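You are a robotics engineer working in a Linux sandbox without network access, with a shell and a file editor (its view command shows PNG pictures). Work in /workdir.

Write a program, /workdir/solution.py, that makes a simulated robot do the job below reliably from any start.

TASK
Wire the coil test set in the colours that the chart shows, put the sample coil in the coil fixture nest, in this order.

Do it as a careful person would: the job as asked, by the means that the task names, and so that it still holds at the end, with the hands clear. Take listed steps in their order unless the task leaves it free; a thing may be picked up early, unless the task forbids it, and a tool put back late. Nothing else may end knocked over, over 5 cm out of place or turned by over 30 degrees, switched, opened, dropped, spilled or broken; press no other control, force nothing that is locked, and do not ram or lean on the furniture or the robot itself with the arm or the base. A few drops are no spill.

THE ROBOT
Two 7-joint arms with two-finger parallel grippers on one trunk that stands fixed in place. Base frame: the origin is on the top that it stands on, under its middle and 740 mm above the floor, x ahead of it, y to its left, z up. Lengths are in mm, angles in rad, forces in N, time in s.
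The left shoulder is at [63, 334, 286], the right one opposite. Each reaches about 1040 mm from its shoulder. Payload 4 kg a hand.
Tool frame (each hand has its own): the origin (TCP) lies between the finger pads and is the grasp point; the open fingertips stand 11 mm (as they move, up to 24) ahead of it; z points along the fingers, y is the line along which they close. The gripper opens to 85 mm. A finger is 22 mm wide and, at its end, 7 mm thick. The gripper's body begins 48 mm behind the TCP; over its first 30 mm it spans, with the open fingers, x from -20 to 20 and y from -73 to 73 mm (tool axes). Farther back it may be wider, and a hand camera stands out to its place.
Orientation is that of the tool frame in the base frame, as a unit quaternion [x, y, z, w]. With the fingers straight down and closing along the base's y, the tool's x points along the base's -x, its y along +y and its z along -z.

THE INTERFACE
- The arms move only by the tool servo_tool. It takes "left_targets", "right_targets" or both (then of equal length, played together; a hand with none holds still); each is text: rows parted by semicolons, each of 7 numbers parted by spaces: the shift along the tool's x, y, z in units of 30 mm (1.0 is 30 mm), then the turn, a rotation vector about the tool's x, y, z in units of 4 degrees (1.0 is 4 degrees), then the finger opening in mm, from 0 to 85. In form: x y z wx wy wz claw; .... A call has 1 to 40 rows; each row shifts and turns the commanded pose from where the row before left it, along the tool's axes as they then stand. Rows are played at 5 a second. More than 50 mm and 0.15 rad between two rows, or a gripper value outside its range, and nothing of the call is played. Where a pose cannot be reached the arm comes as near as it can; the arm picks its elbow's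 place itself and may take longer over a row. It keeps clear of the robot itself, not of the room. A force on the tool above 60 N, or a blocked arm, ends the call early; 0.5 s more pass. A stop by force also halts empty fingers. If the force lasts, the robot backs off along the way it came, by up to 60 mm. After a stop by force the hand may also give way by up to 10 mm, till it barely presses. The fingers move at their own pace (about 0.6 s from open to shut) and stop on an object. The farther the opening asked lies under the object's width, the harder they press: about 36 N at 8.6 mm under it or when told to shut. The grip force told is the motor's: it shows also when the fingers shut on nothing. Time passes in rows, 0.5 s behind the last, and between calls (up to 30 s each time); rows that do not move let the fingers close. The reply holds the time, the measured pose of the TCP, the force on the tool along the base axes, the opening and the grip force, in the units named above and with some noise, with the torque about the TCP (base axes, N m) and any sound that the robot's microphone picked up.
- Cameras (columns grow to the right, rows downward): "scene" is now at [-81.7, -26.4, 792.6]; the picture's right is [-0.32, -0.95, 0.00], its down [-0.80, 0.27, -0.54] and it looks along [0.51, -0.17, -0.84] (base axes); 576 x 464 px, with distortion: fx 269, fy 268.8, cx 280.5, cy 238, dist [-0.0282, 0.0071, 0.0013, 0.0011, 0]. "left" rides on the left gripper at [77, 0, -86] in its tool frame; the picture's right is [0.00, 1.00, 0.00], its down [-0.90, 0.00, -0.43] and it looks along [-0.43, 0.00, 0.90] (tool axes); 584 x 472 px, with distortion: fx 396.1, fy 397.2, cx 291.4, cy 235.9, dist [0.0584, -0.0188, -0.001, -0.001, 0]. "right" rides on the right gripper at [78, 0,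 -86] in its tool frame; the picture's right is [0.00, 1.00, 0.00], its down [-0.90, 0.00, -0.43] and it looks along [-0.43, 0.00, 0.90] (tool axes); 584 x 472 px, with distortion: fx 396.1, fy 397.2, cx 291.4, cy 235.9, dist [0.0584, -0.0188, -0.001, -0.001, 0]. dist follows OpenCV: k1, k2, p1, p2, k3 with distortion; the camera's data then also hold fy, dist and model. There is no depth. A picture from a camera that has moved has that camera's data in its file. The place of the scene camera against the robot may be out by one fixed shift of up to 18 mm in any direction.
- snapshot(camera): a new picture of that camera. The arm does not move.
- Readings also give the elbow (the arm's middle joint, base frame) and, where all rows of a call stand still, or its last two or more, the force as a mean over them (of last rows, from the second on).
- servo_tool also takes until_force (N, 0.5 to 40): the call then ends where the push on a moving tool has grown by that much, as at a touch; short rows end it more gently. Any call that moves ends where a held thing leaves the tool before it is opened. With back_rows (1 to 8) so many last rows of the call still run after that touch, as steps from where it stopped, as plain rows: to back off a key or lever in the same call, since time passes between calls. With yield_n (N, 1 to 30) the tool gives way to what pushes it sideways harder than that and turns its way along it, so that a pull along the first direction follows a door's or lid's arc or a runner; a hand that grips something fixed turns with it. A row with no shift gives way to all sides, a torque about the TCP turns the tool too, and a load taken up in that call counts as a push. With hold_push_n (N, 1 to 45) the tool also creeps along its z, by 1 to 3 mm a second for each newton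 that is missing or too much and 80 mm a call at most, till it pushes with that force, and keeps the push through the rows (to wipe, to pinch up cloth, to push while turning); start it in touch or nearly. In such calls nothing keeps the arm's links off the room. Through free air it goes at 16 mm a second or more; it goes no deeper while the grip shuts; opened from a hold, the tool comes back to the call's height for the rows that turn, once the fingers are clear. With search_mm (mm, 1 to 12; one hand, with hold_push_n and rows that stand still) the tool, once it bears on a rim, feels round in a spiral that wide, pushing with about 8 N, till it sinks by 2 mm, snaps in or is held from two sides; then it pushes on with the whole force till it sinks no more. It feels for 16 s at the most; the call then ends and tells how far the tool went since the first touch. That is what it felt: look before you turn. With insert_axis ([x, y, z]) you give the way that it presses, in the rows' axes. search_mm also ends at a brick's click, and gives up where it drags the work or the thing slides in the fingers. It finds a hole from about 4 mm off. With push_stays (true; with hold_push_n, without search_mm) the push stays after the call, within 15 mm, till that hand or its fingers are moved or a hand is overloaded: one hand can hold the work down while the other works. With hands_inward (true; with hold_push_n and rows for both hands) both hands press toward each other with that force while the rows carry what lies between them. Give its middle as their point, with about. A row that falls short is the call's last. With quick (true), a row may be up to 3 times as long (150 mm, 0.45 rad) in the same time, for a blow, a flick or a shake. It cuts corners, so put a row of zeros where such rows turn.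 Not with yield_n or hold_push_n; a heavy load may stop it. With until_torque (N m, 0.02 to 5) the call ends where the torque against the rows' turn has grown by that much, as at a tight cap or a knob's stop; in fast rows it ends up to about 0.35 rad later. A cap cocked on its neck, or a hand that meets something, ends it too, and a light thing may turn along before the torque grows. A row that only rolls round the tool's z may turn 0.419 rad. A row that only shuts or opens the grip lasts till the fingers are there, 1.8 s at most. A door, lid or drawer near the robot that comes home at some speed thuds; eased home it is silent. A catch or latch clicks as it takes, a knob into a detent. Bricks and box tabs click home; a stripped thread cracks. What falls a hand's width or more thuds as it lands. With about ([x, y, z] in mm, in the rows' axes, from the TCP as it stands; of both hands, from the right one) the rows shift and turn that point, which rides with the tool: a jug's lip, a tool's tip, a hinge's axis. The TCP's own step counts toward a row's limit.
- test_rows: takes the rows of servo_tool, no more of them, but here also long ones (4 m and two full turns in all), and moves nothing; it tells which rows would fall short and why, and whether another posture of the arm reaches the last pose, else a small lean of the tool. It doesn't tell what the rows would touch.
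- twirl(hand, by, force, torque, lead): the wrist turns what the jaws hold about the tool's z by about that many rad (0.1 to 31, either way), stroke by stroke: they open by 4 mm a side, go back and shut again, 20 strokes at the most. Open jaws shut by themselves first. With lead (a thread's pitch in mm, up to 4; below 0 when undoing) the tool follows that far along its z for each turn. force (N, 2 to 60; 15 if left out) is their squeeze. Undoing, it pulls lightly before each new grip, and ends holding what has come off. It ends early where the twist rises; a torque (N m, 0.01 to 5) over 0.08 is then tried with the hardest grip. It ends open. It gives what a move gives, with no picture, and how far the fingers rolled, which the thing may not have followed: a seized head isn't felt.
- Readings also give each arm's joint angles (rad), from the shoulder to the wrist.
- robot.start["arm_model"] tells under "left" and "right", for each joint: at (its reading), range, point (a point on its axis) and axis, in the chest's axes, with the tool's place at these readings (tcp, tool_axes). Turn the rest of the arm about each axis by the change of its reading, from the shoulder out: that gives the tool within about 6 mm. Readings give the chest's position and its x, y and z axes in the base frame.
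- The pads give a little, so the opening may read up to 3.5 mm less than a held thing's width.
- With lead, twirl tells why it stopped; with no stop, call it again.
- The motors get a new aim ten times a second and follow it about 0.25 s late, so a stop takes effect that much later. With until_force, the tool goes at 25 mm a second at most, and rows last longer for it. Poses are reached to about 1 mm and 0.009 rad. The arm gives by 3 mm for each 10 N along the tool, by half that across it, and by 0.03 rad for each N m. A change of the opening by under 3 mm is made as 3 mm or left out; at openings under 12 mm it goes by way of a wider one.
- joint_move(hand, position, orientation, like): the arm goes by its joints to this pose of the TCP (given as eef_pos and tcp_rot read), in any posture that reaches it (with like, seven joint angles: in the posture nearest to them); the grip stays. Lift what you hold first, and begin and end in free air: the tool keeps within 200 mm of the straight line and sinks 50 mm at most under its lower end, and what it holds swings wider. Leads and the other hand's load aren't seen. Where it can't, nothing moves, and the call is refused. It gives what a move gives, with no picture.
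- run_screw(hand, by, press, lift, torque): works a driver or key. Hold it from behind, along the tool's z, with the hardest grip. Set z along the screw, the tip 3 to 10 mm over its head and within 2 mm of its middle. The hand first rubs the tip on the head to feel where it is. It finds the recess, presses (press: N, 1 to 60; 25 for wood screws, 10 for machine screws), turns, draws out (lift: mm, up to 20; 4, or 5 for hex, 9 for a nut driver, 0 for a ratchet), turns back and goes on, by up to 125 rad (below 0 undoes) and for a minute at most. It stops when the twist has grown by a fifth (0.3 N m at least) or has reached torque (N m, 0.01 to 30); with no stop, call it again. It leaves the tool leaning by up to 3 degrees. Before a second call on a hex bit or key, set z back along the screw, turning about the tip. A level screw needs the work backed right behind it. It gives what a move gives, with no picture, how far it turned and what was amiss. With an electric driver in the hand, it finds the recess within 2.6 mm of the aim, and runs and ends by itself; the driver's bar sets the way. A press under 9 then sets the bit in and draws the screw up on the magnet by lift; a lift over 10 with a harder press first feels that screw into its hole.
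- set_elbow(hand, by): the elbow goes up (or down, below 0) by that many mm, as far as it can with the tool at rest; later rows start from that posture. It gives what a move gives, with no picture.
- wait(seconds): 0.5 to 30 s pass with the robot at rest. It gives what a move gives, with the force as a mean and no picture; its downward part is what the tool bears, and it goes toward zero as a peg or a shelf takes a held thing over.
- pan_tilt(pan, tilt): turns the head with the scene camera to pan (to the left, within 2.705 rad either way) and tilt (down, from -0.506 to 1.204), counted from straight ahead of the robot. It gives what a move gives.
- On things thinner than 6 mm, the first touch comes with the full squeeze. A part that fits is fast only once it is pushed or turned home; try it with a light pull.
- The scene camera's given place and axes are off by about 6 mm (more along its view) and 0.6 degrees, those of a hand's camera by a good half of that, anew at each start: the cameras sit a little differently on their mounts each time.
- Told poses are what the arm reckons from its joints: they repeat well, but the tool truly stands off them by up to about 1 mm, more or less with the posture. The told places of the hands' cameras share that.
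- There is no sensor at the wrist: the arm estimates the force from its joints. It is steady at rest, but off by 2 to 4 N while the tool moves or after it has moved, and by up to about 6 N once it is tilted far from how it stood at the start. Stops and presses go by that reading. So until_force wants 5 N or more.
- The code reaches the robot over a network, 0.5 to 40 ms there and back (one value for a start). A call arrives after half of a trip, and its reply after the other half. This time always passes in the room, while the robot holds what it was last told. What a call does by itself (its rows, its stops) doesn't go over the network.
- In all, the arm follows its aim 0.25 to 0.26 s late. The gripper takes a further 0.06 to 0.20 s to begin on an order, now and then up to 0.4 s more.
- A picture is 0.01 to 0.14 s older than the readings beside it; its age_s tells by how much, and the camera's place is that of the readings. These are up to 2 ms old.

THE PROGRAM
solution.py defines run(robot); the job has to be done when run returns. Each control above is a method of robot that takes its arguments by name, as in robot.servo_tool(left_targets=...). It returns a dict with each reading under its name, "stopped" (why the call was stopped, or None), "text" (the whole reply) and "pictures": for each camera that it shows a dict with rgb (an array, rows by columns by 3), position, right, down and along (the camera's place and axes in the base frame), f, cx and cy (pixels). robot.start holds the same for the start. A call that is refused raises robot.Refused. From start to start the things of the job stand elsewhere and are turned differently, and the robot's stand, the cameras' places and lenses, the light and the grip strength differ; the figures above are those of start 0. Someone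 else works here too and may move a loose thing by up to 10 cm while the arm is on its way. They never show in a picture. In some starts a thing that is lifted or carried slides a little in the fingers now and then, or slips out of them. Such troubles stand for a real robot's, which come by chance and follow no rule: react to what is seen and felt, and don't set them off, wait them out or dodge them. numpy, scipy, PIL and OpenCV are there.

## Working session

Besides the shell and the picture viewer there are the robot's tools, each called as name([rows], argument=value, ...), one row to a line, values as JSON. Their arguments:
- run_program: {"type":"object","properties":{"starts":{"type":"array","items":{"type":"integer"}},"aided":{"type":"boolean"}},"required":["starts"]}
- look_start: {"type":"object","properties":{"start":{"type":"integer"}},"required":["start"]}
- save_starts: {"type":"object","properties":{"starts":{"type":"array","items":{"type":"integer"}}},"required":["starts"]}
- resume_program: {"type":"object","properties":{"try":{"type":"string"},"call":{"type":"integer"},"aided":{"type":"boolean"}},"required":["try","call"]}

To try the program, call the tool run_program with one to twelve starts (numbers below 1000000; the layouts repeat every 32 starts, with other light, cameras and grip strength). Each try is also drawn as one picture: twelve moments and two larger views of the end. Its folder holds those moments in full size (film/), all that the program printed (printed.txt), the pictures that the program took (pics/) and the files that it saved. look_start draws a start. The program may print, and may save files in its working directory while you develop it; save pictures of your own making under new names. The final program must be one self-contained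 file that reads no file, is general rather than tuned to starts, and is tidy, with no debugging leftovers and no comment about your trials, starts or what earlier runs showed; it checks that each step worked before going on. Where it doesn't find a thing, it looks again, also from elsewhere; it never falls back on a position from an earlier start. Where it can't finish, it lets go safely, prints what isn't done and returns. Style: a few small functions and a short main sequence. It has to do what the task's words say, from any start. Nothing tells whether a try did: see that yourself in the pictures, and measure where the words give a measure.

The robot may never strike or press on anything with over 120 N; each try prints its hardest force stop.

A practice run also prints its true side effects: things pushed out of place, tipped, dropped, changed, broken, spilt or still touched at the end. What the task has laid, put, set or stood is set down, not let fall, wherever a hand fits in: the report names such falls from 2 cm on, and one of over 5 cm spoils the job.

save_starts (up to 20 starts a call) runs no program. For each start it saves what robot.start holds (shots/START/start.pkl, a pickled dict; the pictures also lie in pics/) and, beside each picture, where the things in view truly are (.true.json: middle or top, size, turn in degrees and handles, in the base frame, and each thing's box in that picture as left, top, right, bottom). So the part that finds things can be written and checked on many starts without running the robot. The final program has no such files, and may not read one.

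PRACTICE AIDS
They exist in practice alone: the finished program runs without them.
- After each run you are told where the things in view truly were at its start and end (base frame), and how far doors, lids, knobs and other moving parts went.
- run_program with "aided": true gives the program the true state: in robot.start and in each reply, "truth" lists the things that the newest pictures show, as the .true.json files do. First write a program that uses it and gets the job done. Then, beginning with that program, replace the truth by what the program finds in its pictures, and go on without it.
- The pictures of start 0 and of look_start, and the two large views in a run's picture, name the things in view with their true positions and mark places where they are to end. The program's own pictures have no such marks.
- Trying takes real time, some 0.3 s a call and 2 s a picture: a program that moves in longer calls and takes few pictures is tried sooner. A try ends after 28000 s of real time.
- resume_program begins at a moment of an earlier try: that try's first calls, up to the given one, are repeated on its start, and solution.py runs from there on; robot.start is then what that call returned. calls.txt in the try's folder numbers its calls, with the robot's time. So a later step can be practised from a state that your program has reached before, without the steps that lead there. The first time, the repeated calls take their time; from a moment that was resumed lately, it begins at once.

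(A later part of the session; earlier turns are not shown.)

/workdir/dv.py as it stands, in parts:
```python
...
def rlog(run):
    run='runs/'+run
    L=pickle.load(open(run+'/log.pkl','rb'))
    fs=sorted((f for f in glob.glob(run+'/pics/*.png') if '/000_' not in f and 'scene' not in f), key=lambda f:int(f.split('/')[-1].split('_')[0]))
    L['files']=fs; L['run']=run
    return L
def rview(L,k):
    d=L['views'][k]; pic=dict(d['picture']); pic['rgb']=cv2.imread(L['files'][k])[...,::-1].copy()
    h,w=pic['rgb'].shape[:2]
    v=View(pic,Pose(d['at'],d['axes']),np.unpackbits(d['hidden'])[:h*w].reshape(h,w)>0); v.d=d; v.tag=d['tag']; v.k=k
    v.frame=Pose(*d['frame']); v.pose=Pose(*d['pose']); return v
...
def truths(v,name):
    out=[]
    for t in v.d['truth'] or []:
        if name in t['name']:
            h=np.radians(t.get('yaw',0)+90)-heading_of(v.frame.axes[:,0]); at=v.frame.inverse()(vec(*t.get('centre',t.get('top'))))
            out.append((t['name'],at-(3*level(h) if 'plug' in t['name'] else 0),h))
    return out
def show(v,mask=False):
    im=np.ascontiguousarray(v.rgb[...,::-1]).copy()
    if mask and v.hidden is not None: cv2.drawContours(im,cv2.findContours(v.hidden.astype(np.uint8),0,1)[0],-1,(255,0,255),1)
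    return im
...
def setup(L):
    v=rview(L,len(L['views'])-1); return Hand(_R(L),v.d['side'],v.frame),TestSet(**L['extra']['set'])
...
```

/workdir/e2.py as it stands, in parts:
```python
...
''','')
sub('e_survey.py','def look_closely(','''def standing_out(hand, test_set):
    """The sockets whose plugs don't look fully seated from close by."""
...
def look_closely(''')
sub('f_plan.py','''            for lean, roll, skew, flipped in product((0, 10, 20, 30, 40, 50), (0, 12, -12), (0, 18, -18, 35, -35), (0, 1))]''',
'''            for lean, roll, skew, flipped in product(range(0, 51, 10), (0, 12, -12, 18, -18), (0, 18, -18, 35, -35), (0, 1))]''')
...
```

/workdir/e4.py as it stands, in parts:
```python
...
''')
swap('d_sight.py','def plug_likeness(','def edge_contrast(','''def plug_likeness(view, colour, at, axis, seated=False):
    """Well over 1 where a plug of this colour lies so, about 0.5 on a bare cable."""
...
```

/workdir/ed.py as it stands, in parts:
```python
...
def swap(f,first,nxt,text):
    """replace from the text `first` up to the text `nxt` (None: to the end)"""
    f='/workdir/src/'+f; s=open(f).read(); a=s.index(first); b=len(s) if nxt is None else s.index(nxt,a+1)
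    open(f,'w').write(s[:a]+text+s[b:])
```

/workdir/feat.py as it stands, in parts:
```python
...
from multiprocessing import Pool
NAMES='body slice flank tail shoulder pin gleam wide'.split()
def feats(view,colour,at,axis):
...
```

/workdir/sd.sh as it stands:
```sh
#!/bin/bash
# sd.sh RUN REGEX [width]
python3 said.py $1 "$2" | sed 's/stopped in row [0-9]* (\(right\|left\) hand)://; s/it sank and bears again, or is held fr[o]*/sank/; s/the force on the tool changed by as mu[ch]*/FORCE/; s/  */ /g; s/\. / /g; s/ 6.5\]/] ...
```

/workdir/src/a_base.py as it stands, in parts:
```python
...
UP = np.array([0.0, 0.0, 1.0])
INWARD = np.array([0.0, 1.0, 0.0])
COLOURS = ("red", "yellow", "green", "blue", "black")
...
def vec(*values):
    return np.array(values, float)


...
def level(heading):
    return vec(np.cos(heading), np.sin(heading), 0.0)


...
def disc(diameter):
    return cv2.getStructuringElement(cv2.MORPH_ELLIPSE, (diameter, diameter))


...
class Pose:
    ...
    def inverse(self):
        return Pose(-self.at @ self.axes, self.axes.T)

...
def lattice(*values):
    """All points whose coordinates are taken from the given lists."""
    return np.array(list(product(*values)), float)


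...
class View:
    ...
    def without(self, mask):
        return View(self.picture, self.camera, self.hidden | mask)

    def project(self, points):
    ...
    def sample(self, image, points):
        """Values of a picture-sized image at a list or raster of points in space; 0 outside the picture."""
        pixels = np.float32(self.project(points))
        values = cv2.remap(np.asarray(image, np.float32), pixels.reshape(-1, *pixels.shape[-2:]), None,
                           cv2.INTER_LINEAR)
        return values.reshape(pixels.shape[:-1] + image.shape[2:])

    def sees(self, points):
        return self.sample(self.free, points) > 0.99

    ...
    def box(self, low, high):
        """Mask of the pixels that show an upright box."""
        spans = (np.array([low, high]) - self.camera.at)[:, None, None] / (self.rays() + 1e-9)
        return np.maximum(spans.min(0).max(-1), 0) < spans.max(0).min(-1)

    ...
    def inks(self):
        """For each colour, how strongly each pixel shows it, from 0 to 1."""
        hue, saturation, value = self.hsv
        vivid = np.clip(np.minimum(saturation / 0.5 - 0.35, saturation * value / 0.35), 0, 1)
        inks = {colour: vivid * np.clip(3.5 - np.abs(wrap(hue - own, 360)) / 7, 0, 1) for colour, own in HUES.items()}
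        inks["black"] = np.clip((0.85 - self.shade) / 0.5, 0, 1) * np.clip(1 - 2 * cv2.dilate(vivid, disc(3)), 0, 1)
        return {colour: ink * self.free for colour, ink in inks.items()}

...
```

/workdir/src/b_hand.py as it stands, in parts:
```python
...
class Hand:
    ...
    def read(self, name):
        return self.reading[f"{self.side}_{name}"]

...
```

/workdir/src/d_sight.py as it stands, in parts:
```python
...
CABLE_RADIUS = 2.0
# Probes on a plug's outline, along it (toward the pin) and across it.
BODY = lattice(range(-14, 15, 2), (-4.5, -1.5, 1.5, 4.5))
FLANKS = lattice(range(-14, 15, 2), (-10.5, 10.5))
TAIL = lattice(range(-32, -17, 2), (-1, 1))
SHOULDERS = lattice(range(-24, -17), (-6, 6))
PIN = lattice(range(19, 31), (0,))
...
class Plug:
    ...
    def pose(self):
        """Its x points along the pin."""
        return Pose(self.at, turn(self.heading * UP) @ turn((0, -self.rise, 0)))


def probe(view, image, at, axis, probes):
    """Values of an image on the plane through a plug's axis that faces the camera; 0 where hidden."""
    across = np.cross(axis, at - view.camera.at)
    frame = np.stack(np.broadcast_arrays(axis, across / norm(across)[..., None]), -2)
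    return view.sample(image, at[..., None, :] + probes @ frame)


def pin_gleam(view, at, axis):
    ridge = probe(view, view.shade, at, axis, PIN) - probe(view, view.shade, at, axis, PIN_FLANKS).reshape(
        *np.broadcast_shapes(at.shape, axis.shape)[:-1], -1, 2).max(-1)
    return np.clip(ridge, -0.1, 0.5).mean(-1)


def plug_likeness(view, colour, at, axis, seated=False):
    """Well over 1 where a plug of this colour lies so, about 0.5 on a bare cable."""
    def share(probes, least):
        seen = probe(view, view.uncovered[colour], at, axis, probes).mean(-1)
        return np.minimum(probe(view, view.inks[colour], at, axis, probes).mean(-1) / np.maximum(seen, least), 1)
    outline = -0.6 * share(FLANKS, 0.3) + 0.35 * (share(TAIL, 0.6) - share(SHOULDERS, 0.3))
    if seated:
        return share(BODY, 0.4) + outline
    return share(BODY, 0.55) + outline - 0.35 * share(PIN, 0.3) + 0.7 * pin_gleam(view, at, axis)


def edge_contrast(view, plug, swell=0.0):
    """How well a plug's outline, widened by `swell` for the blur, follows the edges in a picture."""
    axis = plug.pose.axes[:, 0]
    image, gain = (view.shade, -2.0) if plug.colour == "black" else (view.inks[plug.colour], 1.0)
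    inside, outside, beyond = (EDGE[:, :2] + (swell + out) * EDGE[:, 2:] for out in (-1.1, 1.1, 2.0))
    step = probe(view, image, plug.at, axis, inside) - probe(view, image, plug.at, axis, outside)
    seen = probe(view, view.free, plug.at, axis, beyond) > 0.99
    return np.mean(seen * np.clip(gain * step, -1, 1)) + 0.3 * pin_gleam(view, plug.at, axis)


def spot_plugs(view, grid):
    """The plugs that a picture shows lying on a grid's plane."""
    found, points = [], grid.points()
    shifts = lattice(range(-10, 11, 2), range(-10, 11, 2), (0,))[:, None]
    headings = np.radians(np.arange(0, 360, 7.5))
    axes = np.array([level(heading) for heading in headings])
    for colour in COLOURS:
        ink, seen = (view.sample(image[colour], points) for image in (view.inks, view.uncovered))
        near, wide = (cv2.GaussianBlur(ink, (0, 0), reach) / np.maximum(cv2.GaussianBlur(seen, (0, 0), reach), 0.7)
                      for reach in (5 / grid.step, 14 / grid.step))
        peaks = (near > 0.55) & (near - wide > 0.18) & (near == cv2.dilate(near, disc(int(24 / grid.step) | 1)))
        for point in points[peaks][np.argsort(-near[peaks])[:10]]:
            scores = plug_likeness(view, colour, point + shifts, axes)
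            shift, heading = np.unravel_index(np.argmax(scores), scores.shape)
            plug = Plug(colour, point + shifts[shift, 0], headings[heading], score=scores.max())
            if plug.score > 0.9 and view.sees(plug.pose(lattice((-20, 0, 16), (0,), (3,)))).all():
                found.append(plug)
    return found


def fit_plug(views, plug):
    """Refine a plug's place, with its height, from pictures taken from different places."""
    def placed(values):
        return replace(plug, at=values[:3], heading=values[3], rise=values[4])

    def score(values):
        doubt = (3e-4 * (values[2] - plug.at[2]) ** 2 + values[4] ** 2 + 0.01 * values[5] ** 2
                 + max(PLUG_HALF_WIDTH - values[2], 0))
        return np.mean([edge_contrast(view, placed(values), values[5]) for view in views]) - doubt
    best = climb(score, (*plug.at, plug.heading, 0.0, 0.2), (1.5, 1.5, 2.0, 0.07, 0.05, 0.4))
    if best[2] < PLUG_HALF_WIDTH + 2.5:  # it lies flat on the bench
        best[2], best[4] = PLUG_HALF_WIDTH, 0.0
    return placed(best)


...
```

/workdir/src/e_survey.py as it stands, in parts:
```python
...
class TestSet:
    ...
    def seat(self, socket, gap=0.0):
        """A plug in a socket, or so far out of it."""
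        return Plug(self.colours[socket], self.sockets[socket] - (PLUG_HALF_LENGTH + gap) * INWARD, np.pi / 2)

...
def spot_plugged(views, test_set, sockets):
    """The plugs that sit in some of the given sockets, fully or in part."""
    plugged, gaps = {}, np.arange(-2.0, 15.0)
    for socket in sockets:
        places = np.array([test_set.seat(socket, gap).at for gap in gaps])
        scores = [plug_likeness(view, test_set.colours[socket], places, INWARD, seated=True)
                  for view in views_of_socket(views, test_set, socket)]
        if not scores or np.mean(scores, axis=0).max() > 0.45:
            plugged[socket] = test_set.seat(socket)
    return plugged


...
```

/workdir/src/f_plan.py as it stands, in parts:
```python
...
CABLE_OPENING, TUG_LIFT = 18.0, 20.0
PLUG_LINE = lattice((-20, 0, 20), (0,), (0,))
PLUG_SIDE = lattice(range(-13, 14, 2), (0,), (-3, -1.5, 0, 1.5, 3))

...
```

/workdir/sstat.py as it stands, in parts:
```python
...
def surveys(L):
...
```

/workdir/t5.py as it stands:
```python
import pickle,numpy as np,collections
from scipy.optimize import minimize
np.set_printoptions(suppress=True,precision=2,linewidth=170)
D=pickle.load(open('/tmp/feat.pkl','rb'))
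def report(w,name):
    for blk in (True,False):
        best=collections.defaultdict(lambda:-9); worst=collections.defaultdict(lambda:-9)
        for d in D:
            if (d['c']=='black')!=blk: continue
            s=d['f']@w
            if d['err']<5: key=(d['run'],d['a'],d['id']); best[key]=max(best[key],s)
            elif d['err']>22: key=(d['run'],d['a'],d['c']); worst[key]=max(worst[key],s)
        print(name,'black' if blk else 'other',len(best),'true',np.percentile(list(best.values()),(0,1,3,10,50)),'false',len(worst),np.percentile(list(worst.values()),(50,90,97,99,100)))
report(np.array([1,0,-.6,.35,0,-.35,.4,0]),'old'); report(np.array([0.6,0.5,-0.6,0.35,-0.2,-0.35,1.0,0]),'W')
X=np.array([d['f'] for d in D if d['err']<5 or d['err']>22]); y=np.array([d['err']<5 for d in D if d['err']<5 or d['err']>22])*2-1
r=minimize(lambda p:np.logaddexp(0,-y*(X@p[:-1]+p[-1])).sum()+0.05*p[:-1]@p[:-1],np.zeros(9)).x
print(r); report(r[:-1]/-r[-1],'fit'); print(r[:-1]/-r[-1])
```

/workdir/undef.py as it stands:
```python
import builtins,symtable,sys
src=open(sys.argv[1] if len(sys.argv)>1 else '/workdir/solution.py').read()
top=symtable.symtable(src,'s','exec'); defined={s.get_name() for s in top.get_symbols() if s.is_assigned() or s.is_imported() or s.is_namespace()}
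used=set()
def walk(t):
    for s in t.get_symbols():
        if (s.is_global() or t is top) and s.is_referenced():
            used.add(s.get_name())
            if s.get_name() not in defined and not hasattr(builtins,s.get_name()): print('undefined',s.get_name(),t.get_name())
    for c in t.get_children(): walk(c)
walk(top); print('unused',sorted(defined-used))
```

```bash
cd /workdir && cat > t6.py <<'E'
exec(open('t5.py').read().split("report(np.array")[0])
X=np.array([d['f'] for d in D if d['err']<5 or d['err']>22]); y=np.array([d['err']<5 for d in D if d['err']<5 or d['err']>22])*2-1
N='body slice flank tail shoulder pin gleam wide'.split()
for sub in ('body slice flank shoulder pin gleam wide','body flank shoulder pin gleam wide','flank shoulder pin gleam wide','slice flank pin gleam wide','body flank pin gleam wide', 'slice flank tail shoulder pin gleam wide'):
    m=np.array([n in sub.split() for n in N])
    r=minimize(lambda p:np.logaddexp(0,-y*(X@(p[:-1]*m)+p[-1])).sum()+0.05*p[:-1]@p[:-1],np.zeros(9))
    print(sub,round(r.fun,1)); r=r.x; w=r[:-1]*m/-r[-1]; print(w); report(w,'  ')
E
python3 t6.py
```

```text
body slice flank shoulder pin gleam wide 71.6
[ 0.45  0.42 -0.24  0.   -0.17 -0.48  0.77  0.67]
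   black 359 true [0.6  1.08 1.18 1.27 1.48] false 226 [0.6  0.86 0.97 1.03 1.06]
   other 825 true [1.16 1.38 1.47 1.56 1.74] false 333 [0.42 0.7  0.87 0.94 1.22]
body flank shoulder pin gleam wide 81.3
[ 0.57  0.   -0.29  0.   -0.05 -0.58  0.87  0.99]
   black 359 true [0.65 1.05 1.17 1.32 1.55] false 226 [0.61 0.84 0.98 1.03 1.05]
   other 825 true [1.03 1.38 1.51 1.6  1.8 ] false 333 [0.48 0.67 0.87 0.96 1.24]
flank shoulder pin gleam wide 90.8
[ 0.    0.   -0.49  0.    0.   -0.68  1.01  1.75]
   black 359 true [0.58 1.08 1.2  1.42 1.69] false 226 [0.55 0.82 0.98 1.03 1.08]
   other 825 true [0.95 1.5  1.64 1.78 2.02] false 333 [0.34 0.69 0.77 0.92 1.28]
slice flank pin gleam wide 80.0
[ 0.    0.49 -0.45  0.    0.   -0.52  0.87  1.15]
   black 359 true [0.58 1.11 1.22 1.33 1.57] false 226 [0.56 0.86 0.97 1.06 1.12]
   other 825 true [1.14 1.43 1.54 1.66 1.87] false 333 [0.3  0.7  0.82 0.89 1.21]
body flank pin gleam wide 81.5
[ 0.55  0.   -0.32  0.    0.   -0.58  0.87  0.99]
   black 359 true [0.66 1.06 1.17 1.32 1.55] false 226 [0.62 0.84 0.99 1.03 1.06]
   other 825 true [1.03 1.37 1.51 1.59 1.8 ] false 333 [0.47 0.66 0.86 0.95 1.22]
slice flank tail shoulder pin gleam wide 78.3
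[ 0.    0.54 -0.35  0.06 -0.18 -0.5   0.84  1.07]
   black 359 true [0.57 1.11 1.22 1.32 1.54] false 226 [0.56 0.86 0.97 1.04 1.05]
   other 825 true [1.16 1.43 1.55 1.67 1.87] false 333 [0.33 0.72 0.86 0.93 1.25]
```

```bash
cd /workdir && cat > e5.py <<'E'
from ed import *
swap('d_sight.py','def plug_likeness','def edge_contrast','''def share_of(view, colour, at, axis, probes, least=0.3):
    """The share of the probes in sight that show a colour; at least the share `least` counts as in sight."""
    ink, seen = (probe(view, image, at, axis, probes).mean(-1) for image in (view.inks[colour], view.free))
    return ink / np.maximum(seen, least)


def seated_likeness(view, colour, at):
    """Near 1 where a plug of this colour sits in a socket."""
    body, flanks, tail, shoulders = (share_of(view, colour, at, INWARD, probes, least) for probes, least in (
        (BODY, 0.4), (FLANKS, 0.3), (TAIL, 0.8), (SHOULDERS, 0.3)))
    return body - 0.6 * flanks + 0.35 * (tail - shoulders)


def loose_likeness(view, colour, at, axis):
    """Well over 1 where a plug of this colour lies so, also under another cable; less on bare cables."""
    ink, seen = (probe(view, image[colour], at, axis, BODY) for image in (view.inks, view.uncovered))
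    full, seen = (values.reshape(*values.shape[:-1], -1, 4).min(-1).mean(-1) for values in (ink, seen))
    beside = share_of(view, colour, at, axis, FLANKS) + share_of(view, colour, at, axis, PIN)
    return 1.15 * full + 0.5 * np.minimum(full / np.maximum(seen, 0.4), 1) - 0.5 * beside + 0.9 * pin_gleam(view, at, axis)


''')
swap('d_sight.py','def spot_plugs','def fit_plug','''def likeliest_plug(view, colour, point):
    """The best fit of a plug that lies near a point, in coarse steps and then in fine ones."""
    plug = Plug(colour, point, 0.0)
    for shifts, turns in ((np.arange(-12, 13, 4), range(0, 360, 15)), (np.arange(-3, 4, 1.5), range(-10, 11, 5))):
        places, headings = plug.at + lattice(shifts, shifts, (0,)), plug.heading + np.radians(turns)
        scores = loose_likeness(view, colour, places[:, None], np.array([level(heading) for heading in headings]))
        place, heading = np.unravel_index(np.argmax(scores), scores.shape)
        plug = Plug(colour, places[place], headings[heading], score=scores.max())
    return plug


def spot_plugs(view, grid):
    """The plugs that a picture shows lying on a grid's plane."""
    found, points = [], grid.points()
    for colour in COLOURS:
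        ink, seen = (view.sample(image[colour], points) for image in (view.inks, view.uncovered))
        near, wide = (cv2.GaussianBlur(ink, (0, 0), reach) / np.maximum(cv2.GaussianBlur(seen, (0, 0), reach), 0.7)
                      for reach in (5 / grid.step, 14 / grid.step))
        peaks = (near > 0.55) & (near - wide > 0.18) & (near == cv2.dilate(near, disc(int(24 / grid.step) | 1)))
        found += [likeliest_plug(view, colour, point) for point in points[peaks][np.argsort(-near[peaks])[:10]]]
    return [plug for plug in found if plug.score > 1.05 and view.sees(plug.pose(PLUG_LINE + 3 * UP)).all()]


''')
sub('d_sight.py','# Probes on a plug','PLUG_LINE = lattice((-20, 0, 18), (0,), (0,))\n# Probes on a plug')
sub('f_plan.py','PLUG_LINE = lattice((-20, 0, 20), (0,), (0,))\n','')
sub('e_survey.py','''[plug_likeness(view, test_set.colours[socket], places, INWARD, seated=True)
                  for view in''','''[seated_likeness(view, test_set.colours[socket], places)
                  for view in''')
E
python3 e5.py && ./build.sh dev/log.py dev/run.py && python3 undef.py && time python3 ev.py 015 014
```

```text
unused []
015 36 11 miss ('red', [-441, -186, 7]) false
015 36 21 miss ('red', [-441, -186, 7]) false
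015 36 31 miss ('red', [-439, -186, 7]) false
015 36 57 miss ('red', [-439, -186, 7]) false
015 36 77 miss ('red', [-439, -186, 7]) false
015 36 87 miss ('red', [-439, -186, 7]) false
015 36 113 miss ('red', [-439, -186, 7]) false
015 36 123 miss ('red', [-439, -186, 7]) false
015 38 17 miss ('red', [144, -247, 7]) false
015 38 30 miss ('red', [144, -248, 7]) false
015 38 43 miss ('red', [144, -248, 7]) false
015 38 56 miss ('red', [144, -248, 7]) false
015 39 65 miss ('red', [10, -211, 7]) false
015 41 43 miss ('bla', [104, -54, 7]) false ('bla', [119, -52], 1.14)
015 41 109 miss ('bla', [64, -49, 7]) false
015 41 119 miss ('bla', [8, -69, 7]) false
015 43 44 miss ('blu', [-149, -30, 7]) false
015 62 50 miss ('yel', [198, -78, 21]) false ('yel', [184, -82], 1.81)
014 25 17 miss ('bla', [180, -189, 7]) false ('bla', [168, -189], 1.28)
014 25 23 miss ('bla', [180, -189, 7]) false ('bla', [169, -188], 1.37)
014 25 63 miss ('blu', [-409, -10, 7]) false
014 8 53 miss ('bla', [100, -205, 7]) false ('bla', [94, -198], 1.24)
240 surveys 1212 good 22 miss 5 false; black [10.8 12.4 13.7 16.1] other [11.  15.2 16.7 19. ]
real	4m3.539s
user	7m32.053s
sys	0m22.130s
```

```bash
cd /workdir && cat > t.py <<'E'
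from sstat import *
tiles=[]
for run,a,c,pt in (('015_start36',11,'red',(-441,-186,7)),('015_start38',17,'red',(144,-247,7)),('015_start39',65,'red',(10,-211,7)),('015_start43',44,'blue',(-149,-30,7)),('015_start41',109,'black',(64,-49,7)),('015_start41',119,'black',(8,-69,7))):
    L=rlog(run); H,T=setup(L); pt=vec(*pt)
    b=[s[1] for s in surveys(L) if s[0]==a][0]
    for k in range(a,min(b,a+5)):
        v=rview(L,k); p=v.project(pt); v=v.without(v.box(*T.cases))
        if 0<p[0]<584 and 0<p[1]<472:
            pl=likeliest_plug(v,c,pt); print(run,a,b,k,p,pl.at,round(pl.score,2),v.sees(pl.pose(PLUG_LINE+3*UP)))
            im=cv2.getRectSubPix(show(v,True),(80,80),tuple(map(float,p))); im=cv2.resize(im,(240,240),interpolation=cv2.INTER_CUBIC); cv2.putText(im,'%s %d'%(run[9:],k),(3,15),0,.5,(255,255,255)); tiles.append(im)
while len(tiles)%5: tiles.append(tiles[0]*0)
cv2.imwrite('v/a.png',np.vstack([np.hstack(tiles[i:i+5]) for i in range(0,len(tiles),5)]))
E
python3 t.py
```

```text
015_start36 11 18 13 [230.8   5.5] [-435.5 -186.     7. ] 1.18 [ True  True False]
015_start36 11 18 15 [154.6 313.4] [-449. -190.    7.] 0.56 [False False  True]
015_start38 17 27 17 [402.4 389.9] [ 142.5 -247.     7. ] 1.4 [False  True  True]
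015_start38 17 27 18 [413.7   5.3] [ 138.5 -248.5    7. ] 1.34 [ True  True False]
015_start39 65 68 66 [370.6 150.8] [   6. -211.    7.] 0.88 [ True  True  True]
015_start43 44 54 45 [197.9 301.9] [-150.5  -30.     7. ] 1.45 [ True  True  True]
015_start41 109 119 110 [209.4  98.6] [ 62.5 -40.    7. ] 0.79 [ True  True  True]
015_start41 119 129 120 [230.6 156.7] [ 13. -69.   7.] 0.92 [ True  True  True]
```

View /workdir/v/a.png

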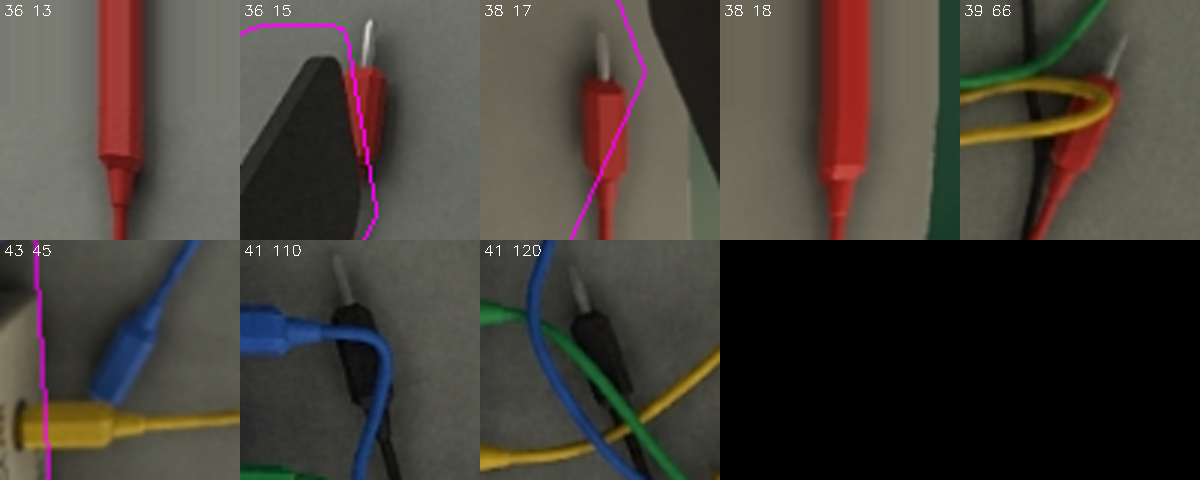

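```bash
cd /workdir && cat said.py; ./sd.sh 015_start39 "press|search|no grip|gaps|job|survey" 170 | tail -60
```

```text
import pickle,sys,re
for r in sys.argv[1].split(','):
    L=pickle.load(open(f'runs/{r}/log.pkl','rb')); print('==',r)
    for l in L['said']:
        if len(sys.argv)<3 or re.search(sys.argv[2],l): print(l[:230])
v45 job 9 blue[322 -80] h0 r0 s1.41 2.36 False
v50 survey loose blu(-204,-72) red(224,-216) red(-302,-248) blu(324,-80) bla(-318,-186) bla(210,-188) | in 3568 | coil [341 -36 0.] [t406 #186 w85.2 F[0, 1, 0] ]
v50 job 7 blue[-204 -72] h180 r0 s1.50 0.01 True
v53 search [ 0.6 -5.3 -0 ] [0.1, 5.8, 1.1] [t454 #201 w12.8 F[-1, 0, 0] sank ]
v53 press True 7 [ 0.5 0.7 -1.4] [ 0.5 -19.8 -0.7] [t462 #208 w12.8 F[0, -21, -1] heard: snap]
v56 survey loose blu(312,-104) red(-302,-250) red(224,-216) bla(-316,-186) bla(210,-186) | in 35678 | coil [342 -36 0.] [t481 #219 w85.2 F[0, 2, 0] ]
v56 job 9 blue[ 312 -104] h352 r0 s1.43 0.15 False
v59 search [ 0.7 -3.4 -0.2] [0.7, 2.6, 0.7] [t519 #232 w12.8 F[-2, -2, 0] sank ]
v59 press True 5 [ 0.3 0.4 -1 ] [ -3.4 -16.3 1.3] [t525 #237 w12.8 F[-6, -18, 2] ]
v62 survey loose red(224,-216) red(-302,-250) bla(-318,-188) bla(210,-188) | in 356789 | coil [341 -36 0.] [t544 #248 w85.2 F[0, 3, 0] ]
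v62 job 1 red[-302 -250] h180 r0 s1.40 1.51 True
v65 search [ 0.3 -4.7 0.3] [0.4, 6.4, 1.2] [t605 #263 w12.8 F[-1, -3, -1] sank ]
v65 press True 3 [-0.4 -0 -1.3] [ 0.6 -14.8 -1 ] [t608 #266 w12.8 F[-1, -18, 0] heard: snap]
v68 survey loose bla(-310,-186) red(-8,-206) bla(210,-188) | in 1356789 | coil [341 -36 0.] [t624 #277 w85.2 F[-1, 1, -1] ]
v68 job 2 red[ -8 -206] h337 r0 s1.06 0.45 False
v73 survey loose bla(212,-186) red(-8,-206) bla(-310,-184) | in 1356789 | coil [342 -36 0.] [t647 #289 w85.2 F[0, -1, 0] ]
v73 job 2 red[ -8 -206] h337 r0 s1.11 0.76 False
v78 survey loose bla(212,-188) bla(-310,-184) red(-8,-206) | in 1356789 | coil [341 -36 0.] [t670 #301 w85.2 F[0, -1, -1] ]
v78 job 2 red[ -8 -206] h337 r0 s1.08 0.76 False
v81 survey loose red(-40,-168) bla(-384,-190) bla(138,-184) | in 1356789 | coil [342 -36 0.] [t708 #318 w85.2 F[0, 2, -2] ]
v81 job 2 red[ -40 -168] h29 r0 s1.43 1.33 False
v84 survey loose red(-92,-198) bla(-384,-190) bla(138,-184) | in 1356789 | coil [342 -36 0.] [t745 #335 w84.8 F[1, 1, 0] ]
v84 job 2 red[ -92 -198] h29 r0 s1.35 0.47 False
v87 search [-0.2 -4.7 -0.5] [-0.1, 5.7, 0.4] [t792 #350 w12.8 F[0, -3, 0] sank ]
v87 press True 4 [-0.3 -0.3 -1 ] [ 1.1 -18.2 1 ] [t797 #354 w12.8 F[3, -20, 1] ]
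v90 survey loose bla(-384,-190) bla(138,-184) | in 12356789 | coil [342 -36 0.] [t813 #364 w85.2 F[0, 1, 0] ]
v90 job 0 black[-384 -190] h195 r0 s1.10 inf True
v93 survey loose bla(-298,-160) bla(176,-202) | in 12356789 | coil [342 -36 0.] [t852 #380 w84.8 F[-1, 0, 0] ]
v93 job 4 black[ 176 -202] h315 r0 s0.99 0.00 False
v96 search [-0.1 -4.6 -0.6] [0.0, 5.4, 0.5] [t886 #392 w12.8 F[-1, -1, -2] sank ]
v96 press True 4 [ 0.4 -0.3 -1.5] [ -0.4 -15.3 0.8] [t890 #396 w12.8 F[1, -16, 0] ]
v99 survey loose bla(-304,-180) | in 123456789 | coil [342 -36 0.] [t909 #407 w85.2 F[0, 0, -2] ]
v99 job 0 black[-304 -180] h225 r0 s1.12 2.82 False
v102 search [ 0.3 -3.6 -0.3] [0.1, 5.8, 0.4] [t954 #422 w12.8 F[-1, -2, -1] sank ]
v102 press True 7 [-0.3 8.3 -1.4] [ 0.1 -28.9 -0.1] [t969 #429 w12.8 F[-2, -30, 0] heard: snap]
v105 survey loose | in 0123456789 | coil [342 -36 0.] [t986 #440 w85.2 F[-1, 1, -1] ]
v111 gaps [3.0, 0.0, 0.0, 1.0, 0.0, 1.0, 13.0, 0.0, 0.0, 0.0]
v111 press False 9 [0.2 9.4 0.5] [ 5.5 -45.1 -0.6] [t1070 #489 w12.8 F[6, -45, -1] ]
v111 press False 13 [ 0.5 12.1 2 ] [ 0.7 -40 0.5] [t1106 #510 w12.8 F[1, -39, 0] ]
v114 survey loose | in 0123456789 | coil [342 -36 0.] [t1125 #521 w85.2 F[0, 3, 0] ]
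v120 gaps [3.0, 0.0, 0.0, 1.0, 0.0, 0.0, 2.0, 0.0, 0.0, 0.0]
v120 no grip [1.1 0.4 7.6] [t1161 #543 w26.4 F[0, 2, -1] ]
v120 no grip [-0.2 -0.1 -0 ] [t1169 #550 w18.4 F[0, 2, 2] ]
v120 no grip [-0.4 0.2 -0 ] [t1178 #557 w18.4 F[-2, 1, 0] ]
v130 survey loose | in 123456789 | coil [342 -36 0.] [t1226 #580 w85.2 F[-1, 2, -1] ]
v130 job 0 None inf False
v133 survey loose bla(-370,-26) | in 123456789 | coil [342 -36 0.] [t1268 #595 w85.2 F[0, 1, -1] ]
v133 job 0 black[-370 -26] h97 r0 s0.90 inf False
v143 survey loose | in 123456789 | coil [342 -36 0.] [t1335 #625 w85.2 F[0, 1, 0] ]
v143 job 0 None inf False
v153 survey loose | in 123456789 | coil [342 -36 0.] [t1409 #655 w85.2 F[-2, 1, 0] ]
v153 job 0 None inf False
v163 survey loose | in 123456789 | coil [342 -36 0.] [t1485 #685 w85.2 F[-2, 2, -2] ]
v163 job 0 None inf False
v173 survey loose | in 123456789 | coil [342 -36 0.] [t1562 #715 w85.2 F[-3, 2, 0] ]
v173 job 0 None inf False
v183 survey loose | in 123456789 | coil [342 -36 0.] [t1640 #745 w85.2 F[-1, 2, 0] ]
v183 job 0 None inf False
v193 survey loose | in 123456789 | coil [342 -36 0.] [t1717 #775 w84.8 F[-1, 0, 1] ]
v193 job 0 None inf False
```

```bash
cd /workdir && for s in 33 34 35 36 37 38 41 43 47 51 62; do echo "== $s"; ./sd.sh 015_start$s "press" 90 | awk '{printf "%s | ", $0} END {print ""}' | sed 's/\[t[0-9]* #[0-9]* w[0-9.]* F[^|]*|/|/g; s/v[0-9]* press //g'; done
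```

```text
== 33
== 015_start33 | True 2 [-0.5 0.9 0.1] [ 0.7 -17.6 0.1] | True 4 [-0.2 0.4 -0.4] [ 0.2 -14 0.7] | True 6 [-0.4 0.6 -0.2] [ 2.8 -17.7 0.8] | True 7 [-0.5 1.5 -0.2] [ 0.9 -26.2 1.4] | True 3 [-0.3 -0.7 -0.3] [ 0.3 -14.6 0.2] | True 4 [-0.1 0.2 0.2] [ 0.9 -17.2 1.1] | True 7 [-0.4 -0.5 0.1] [ -2.1 -16.9 -0.8] | True 4 [-0.6 1.1 0.3] [ 0.6 -14.7 0 ] | True 8 [-0.4 0.9 0.1] [ 1 -20 -0.4] | True 7 [-0.4 1 -0.1] [ 0.4 -19 -0.7] | True 5 [-0.1 0.7 -0.7] [ 0.1 -14.2 -0.7] | 
== 34
== 015_start34 | True 6 [-0.8 0.3 0 ] [ 1.7 -17 0.1] | True 5 [-0.5 -0.7 0.1] [ -1.1 -17 0.3] | True 4 [-0.5 -0.5 0.3] [ -2 -20 0.8] | True 4 [-0.8 1.2 -0.5] [ -0.8 -15.8 0.6] | True 2 [-0.5 0.2 -0 ] [ 0.2 -20.5 1.3] | True 4 [-0.6 1.1 -0.4] [ 0.9 -17.7 1.5] | True 5 [-0.8 0.7 -1 ] [ -3.5 -14.3 1 ] | True 8 [-0.7 0.8 2.9] [ 4 -17.9 -4.7] | True 3 [-0.9 -0.8 -0.2] [ 0.1 -16.1 -1.7] | True 5 [-0.1 -0.4 -0.6] [ -0.1 -19.2 1.5] | True 7 [-0.9 0.9 -0.1] [ 1.8 -16.1 -2.4] | 
== 35
== 015_start35 | True 7 [ 0.2 -1 0.1] [ -2.9 -18.6 -0.1] | True 4 [ 0.4 -0.3 -0.4] [ -2.8 -17.8 0.8] | True 5 [0 2.5 0.3] [ -0.8 -14.6 -0.1] | True 5 [0.1 0.1 0 ] [ -0.2 -17.3 1.4] | True 5 [ 0.1 -0.4 0.3] [ -1.5 -17.4 0.2] | True 4 [ 0.1 -0.5 0.1] [ -1.1 -18.5 1.7] | True 3 [ 0.2 -0.8 -0.5] [ 0.4 -16.6 -0.3] | True 5 [ 0.1 -0.9 -0.8] [ 2.4 -19.3 0.6] | True 3 [ 0.5 -0.3 -0.4] [ -0.1 -16.9 -1.3] | True 5 [ 0 -2 -0.7] [ 0.4 -19.8 -0.3] | True 4 [ 0 -0.9 -0.2] [ -0.1 -14.7 -0.1] | 
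== 36
== 015_start36 | True 2 [-1.1 0.5 1.5] [ -0.2 -14.9 -0.5] | True 4 [-0.6 -0.6 1.3] [ 0.7 -17.4 -0.2] | True 5 [-0.9 -0.9 1.9] [ -0.2 -15.1 -1 ] | True 7 [-0.7 1.1 0.2] [ 1.3 -26.8 1.3] | True 2 [-1.4 0.2 1.6] [ -1.1 -16.7 -0.1] | True 5 [-0.3 -0.7 1.4] [ -1 -19 -1.4] | True 6 [-0.1 -2.2 1.5] [ 0.3 -16 -1.1] | True 5 [-0.4 -1.4 0.7] [ -1.1 -16.9 -0.5] | True 5 [-0.8 0.4 1.7] [ 0.9 -14.4 1.4] | True 6 [ 0.5 -3 5.5] [ -0.3 -14.2 -0.6] | True 11 [ 1.8 -1 6.9] [ 0.3 -23.6 2.2] | False 11 [-0.6 11.5 0.6] [ -5.8 -48.1 2.1] | 
== 37
== 015_start37 | True 6 [-0 0.3 -0 ] [ -0.5 -17.4 -0.6] | True 5 [-0.1 0.2 -0.2] [ 0.3 -15.8 -1.9] | True 8 [ 0.2 1 -0.3] [ -0.1 -25 1.2] | True 3 [ 0.3 -0.6 0 ] [ 1.7 -16.1 1.6] | True 5 [ 0 2.1 -0.2] [ -1.8 -20.6 1.2] | True 4 [-0.2 -0.2 0.2] [ -1.4 -17.6 1.1] | True 6 [ 0.1 0.2 -0.4] [ 1.6 -23.2 -0.6] | True 4 [ 0.1 0.2 -0.4] [ -0.3 -19.8 -1 ] | True 4 [ 0.3 0.1 -0.2] [ 2.7 -22.4 -0.2] | True 4 [-0.1 0.1 -0.4] [ 1 -15.9 -0.3] | True 5 [-0.2 -0.1 -0.2] [ -1.4 -16.7 0.7] | 
== 38
== 015_start38 | True 6 [0.9 0.4 2.5] [ -0.3 -17.4 1.5] | True 4 [ 0.4 0.7 -2 ] [ -1.7 -14.6 0.7] | True 6 [0.7 0.2 1.9] [ -1 -17.2 0 ] | True 5 [0.3 1.1 1.6] [ -0.7 -16.8 0.6] | True 3 [ 0.2 1.5 -1 ] [ 2 -14.7 0.9] | True 5 [0.4 0.6 2.1] [ -0.3 -17.1 -0.2] | True 4 [3 0.4 1.7] [ 1.2 -23 -2.6] | True 5 [ 0.5 7 -1.3] [ -1.3 -18.6 0.8] | True 4 [2.4 0.2 1.7] [ -0.7 -21.4 0.4] | True 4 [ 0.7 -1 -1.3] [ 1.6 -19.7 3 ] | False 12 [ 0.8 12.4 0.3] [ -0.6 -43.2 0.5] | 
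== 41
== 015_start41 | True 5 [-0.4 -0 -1 ] [ -0.6 -14.4 -0.2] | True 6 [-0.3 0.6 -0.2] [ -0.6 -19.9 -0.7] | True 4 [-0.2 0.2 -0.6] [ -0.1 -15.1 1 ] | True 3 [-0.1 0.5 -0.4] [ -1 -15.4 1.8] | True 5 [-0.3 0.8 -0.2] [ -0.4 -15.4 0.2] | True 6 [-0.1 0.3 -0.6] [ -0.6 -18.5 -1.5] | True 4 [-0 0.5 -0 ] [ 2.9 -20.6 2.1] | True 4 [-0.1 0.3 -0.4] [ 1.3 -17.1 0.9] | True 3 [-0.4 0.2 -1.2] [ -0.2 -23.4 0.7] | True 5 [-0.1 -0 -0.4] [ 0.6 -17.3 0.3] | False 13 [-0.3 12.4 1 ] [ -0.8 -40.9 0.7] | 
== 43
== 015_start43 | True 5 [ 0.1 0.1 -0.7] [ -0.8 -14.6 -0.9] | True 5 [ 0.3 0.3 -0.3] [ -1.1 -15.7 -0.9] | True 3 [ 0.1 0 -0.2] [ -1 -17.7 -0.6] | True 4 [0.3 0.6 0.2] [ -1.4 -14.3 0.7] | True 4 [0.3 1.1 0.9] [ -3.5 -15.2 1.5] | True 4 [ 0.4 0.6 -0 ] [ -1 -14.8 1.1] | True 3 [ 0.3 -0.7 -0.4] [ 0.5 -16.9 -1.1] | True 4 [ 0.3 -3.5 0.2] [ 0.8 -14.4 1.2] | True 2 [ 0.4 0.2 -0.1] [ -0.2 -20.3 -0.7] | True 3 [-0.1 -0 -0.2] [ 1.6 -20 0.3] | False 10 [ 0.3 11.9 0.2] [ -0.3 -43.4 3.1] | 
== 47
== 015_start47 | True 6 [-0.7 0.8 -1 ] [ -0.9 -16 -0.1] | True 4 [-0.4 -1.6 -1.2] [ -0.2 -14.2 -2.3] | True 3 [-0.4 0.3 -1 ] [ -1.2 -14.3 1.1] | True 4 [-0.4 -0.5 -1.2] [ -0.1 -17.5 0.4] | True 6 [-0.5 0.6 -1.4] [ -1.6 -17.9 3.1] | True 5 [-0.5 -0.1 -1.3] [ 0.5 -14.9 0.1] | True 4 [-0.6 -0.5 -1.1] [ 2.4 -23.4 2 ] | True 5 [ 0.2 -0.5 2.6] [ 1.9 -20.9 -3.2] | True 4 [-0.8 -1 -1.4] [ 0.9 -20.6 0.6] | 
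== 51
== 015_start51 | True 6 [-0.8 0.6 0.8] [ -0.2 -16.9 -0.1] | True 5 [-0.6 -1.7 -0.3] [ 1.7 -16.1 -2.6] | True 6 [-0.7 -0 -0.3] [ -1 -17.4 -0.6] | True 3 [-0.3 -0.6 -1.1] [ -2 -14.4 1.5] | True 5 [-0.6 0.5 0.5] [ 0.9 -17.5 -0.8] | True 4 [-0.6 -0.4 -0.6] [ -0.8 -22.9 3.1] | True 4 [-0.5 5.3 1.1] [ -1 -16.1 -0.9] | True 3 [-0.3 -0.9 -0.4] [ 0.3 -17.9 -3.5] | True 4 [-0.5 -0.5 0.7] [ -0.9 -19.6 0.6] | True 3 [-0.5 0.1 -0.1] [ -1.6 -14 -0.2] | False 10 [-0.6 11.5 0.4] [ -0.6 -44.9 3 ] | False 13 [-0.7 11.4 -0.3] [ -3.1 -36.7 1.7] | 
== 62
== 015_start62 | True 4 [ 0.9 -0.4 0.5] [ 1.1 -22.4 1.2] | True 3 [-0.1 0.5 0 ] [ -1.2 -18.5 0.1] | True 3 [ 0.8 -1.7 -0.1] [ -0.7 -14.8 -0.9] | True 4 [0.7 0.7 0.6] [ 1.5 -17 1 ] | True 5 [ 0.1 -0.2 0.1] [ 1.7 -15.2 0.5] | True 8 [ 0.7 -3.6 -5 ] [ -3.1 -18.3 -16.6] | True 6 [ 0.7 -0.4 0.3] [ 1.1 -16.2 0.2] | True 7 [ 0.7 0 -0.6] [ 1.9 -21.4 -1.1] | True 6 [0.3 0.7 0.5] [ 0.8 -15.1 -0.6] | True 4 [ 0.9 -4.8 -0.1] [ 1.2 -15.8 0.9] | 
```

```bash
cd /workdir && cat > t.py <<'E'
from sstat import *
L=rlog('015_start39'); H,T=setup(L); tiles=[]
pt=T.seat(0).at
for k in list(range(99,125)):
    v=rview(L,k); p=v.project(pt)
    if 20<p[0]<564 and 20<p[1]<452 and v.camera.at[2]<300:
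        im=cv2.getRectSubPix(show(v),(200,200),tuple(map(float,p))); im=cv2.resize(im,(400,400),interpolation=cv2.INTER_CUBIC); cv2.putText(im,'%d %s'%(k,v.tag),(3,15),0,.5,(255,255,255)); tiles.append(im)
        print(k,[(n,a) for n,a,h in truths(v,'black') if 'plug' in n])
while len(tiles)%3: tiles.append(tiles[0]*0)
cv2.imwrite('v/a.png',np.vstack([np.hstack(tiles[i:i+3]) for i in range(0,len(tiles),3)]))
for i in range(418,432):
    n,kw,r=L['calls'][i]; print(i,n,{k:v for k,v in kw.items() if 'targets' not in k}, np.round(H.frame.inverse()(r['right_eef_pos']),1), np.round(vec(*r['right_force'])@H.frame.axes,0), r.get('heard'), r['stopped'])
E
python3 t.py
```

```text
100 [('black plug', array([-307.9, -183.7,    7. ])), ('black plug', array([-61. , -15.3,  30. ]))]
101 [('black plug', array([-368. ,  -35.5,   31. ])), ('black plug', array([-61. , -15.3,  30. ]))]
105 [('black plug', array([-367.1,  -12.5,   30. ])), ('black plug', array([-61. , -15.3,  30. ]))]
106 [('black plug', array([-367.1,  -12.5,   30. ])), ('black plug', array([-61. , -15.3,  30. ]))]
114 [('black plug', array([-367. ,  -12.4,   30. ])), ('black plug', array([-61. , -15.3,  30. ]))]
115 [('black plug', array([-367. ,  -12.4,   30. ])), ('black plug', array([-61. , -15.3,  30. ]))]
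418 servo_tool {} [-294.8 -169.5   28. ] [1. 2. 1.] None None
419 servo_tool {'until_force': 12} [-355.3  -54.9   48.9] [-2. -1.  0.] None NoneTraceback (most recent call last):
  File "/workdir/t.py", line 12, in <module>
    n,kw,r=L['calls'][i]; print(i,n,{k:v for k,v in kw.items() if 'targets' not in k}, np.round(H.frame.inverse()(r['right_eef_pos']),1), np.round(vec(*r['right_force'])@H.frame.axes,0), r.get('heard'), r['stopped'])
                                                                                                                  ~^^^^^^^^^^^^^^^^^
KeyError: 'right_eef_pos'
```

View /workdir/v/a.png

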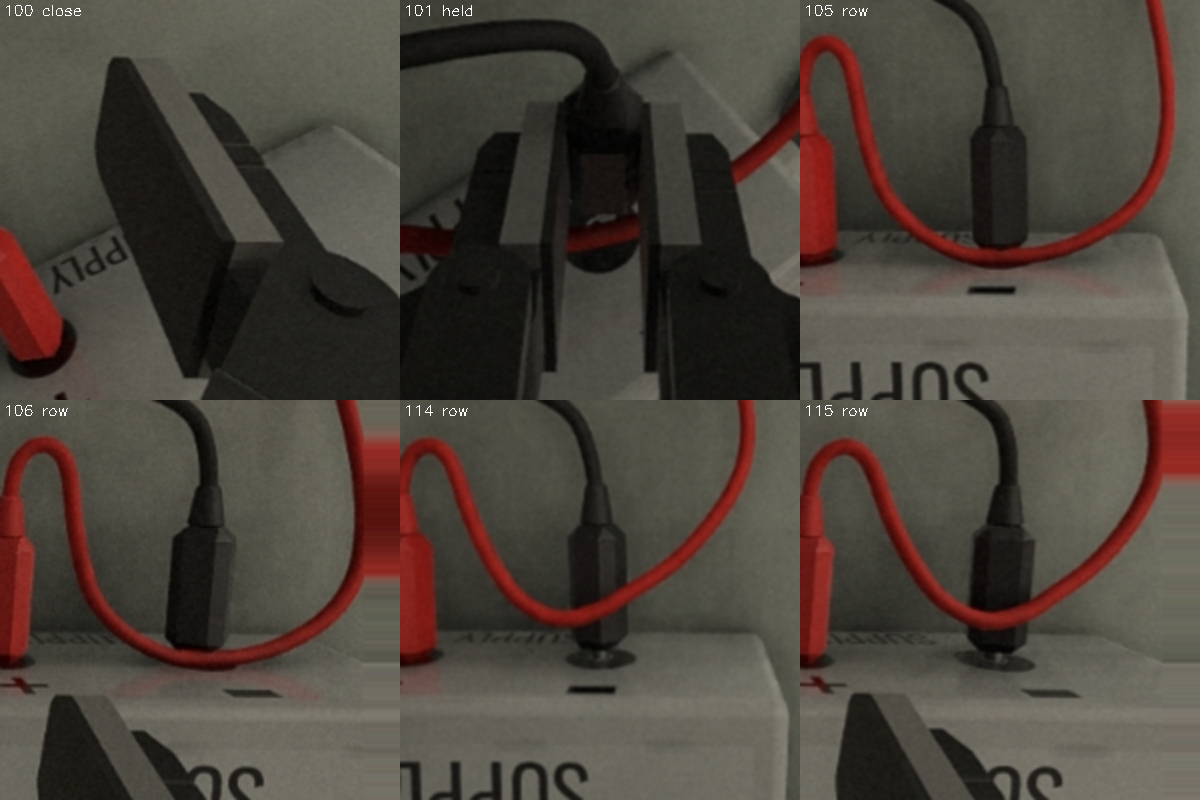

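```bash
cd /workdir && cat > t.py <<'E'
from sstat import *
tiles=[]
for run in sorted(glob.glob('runs/015*')):
    L=rlog(run[5:])
    for k,d in enumerate(L['views']):
        if d['tag']=='held':
            v=rview(L,k); p=v.project(v.pose((0,0,15)))
            im=cv2.getRectSubPix(show(v),(260,260),tuple(map(float,p))); im=cv2.resize(im,(110,110),interpolation=cv2.INTER_AREA); cv2.putText(im,'%s %d'%(run[14:],k),(2,10),0,.35,(255,255,255)); tiles.append(im)
n=14
while len(tiles)%n: tiles.append(tiles[0]*0)
cv2.imwrite('v/a.png',np.vstack([np.hstack(tiles[i:i+n]) for i in range(0,len(tiles),n)]))
E
python3 t.py
```

```text
(no output)
```

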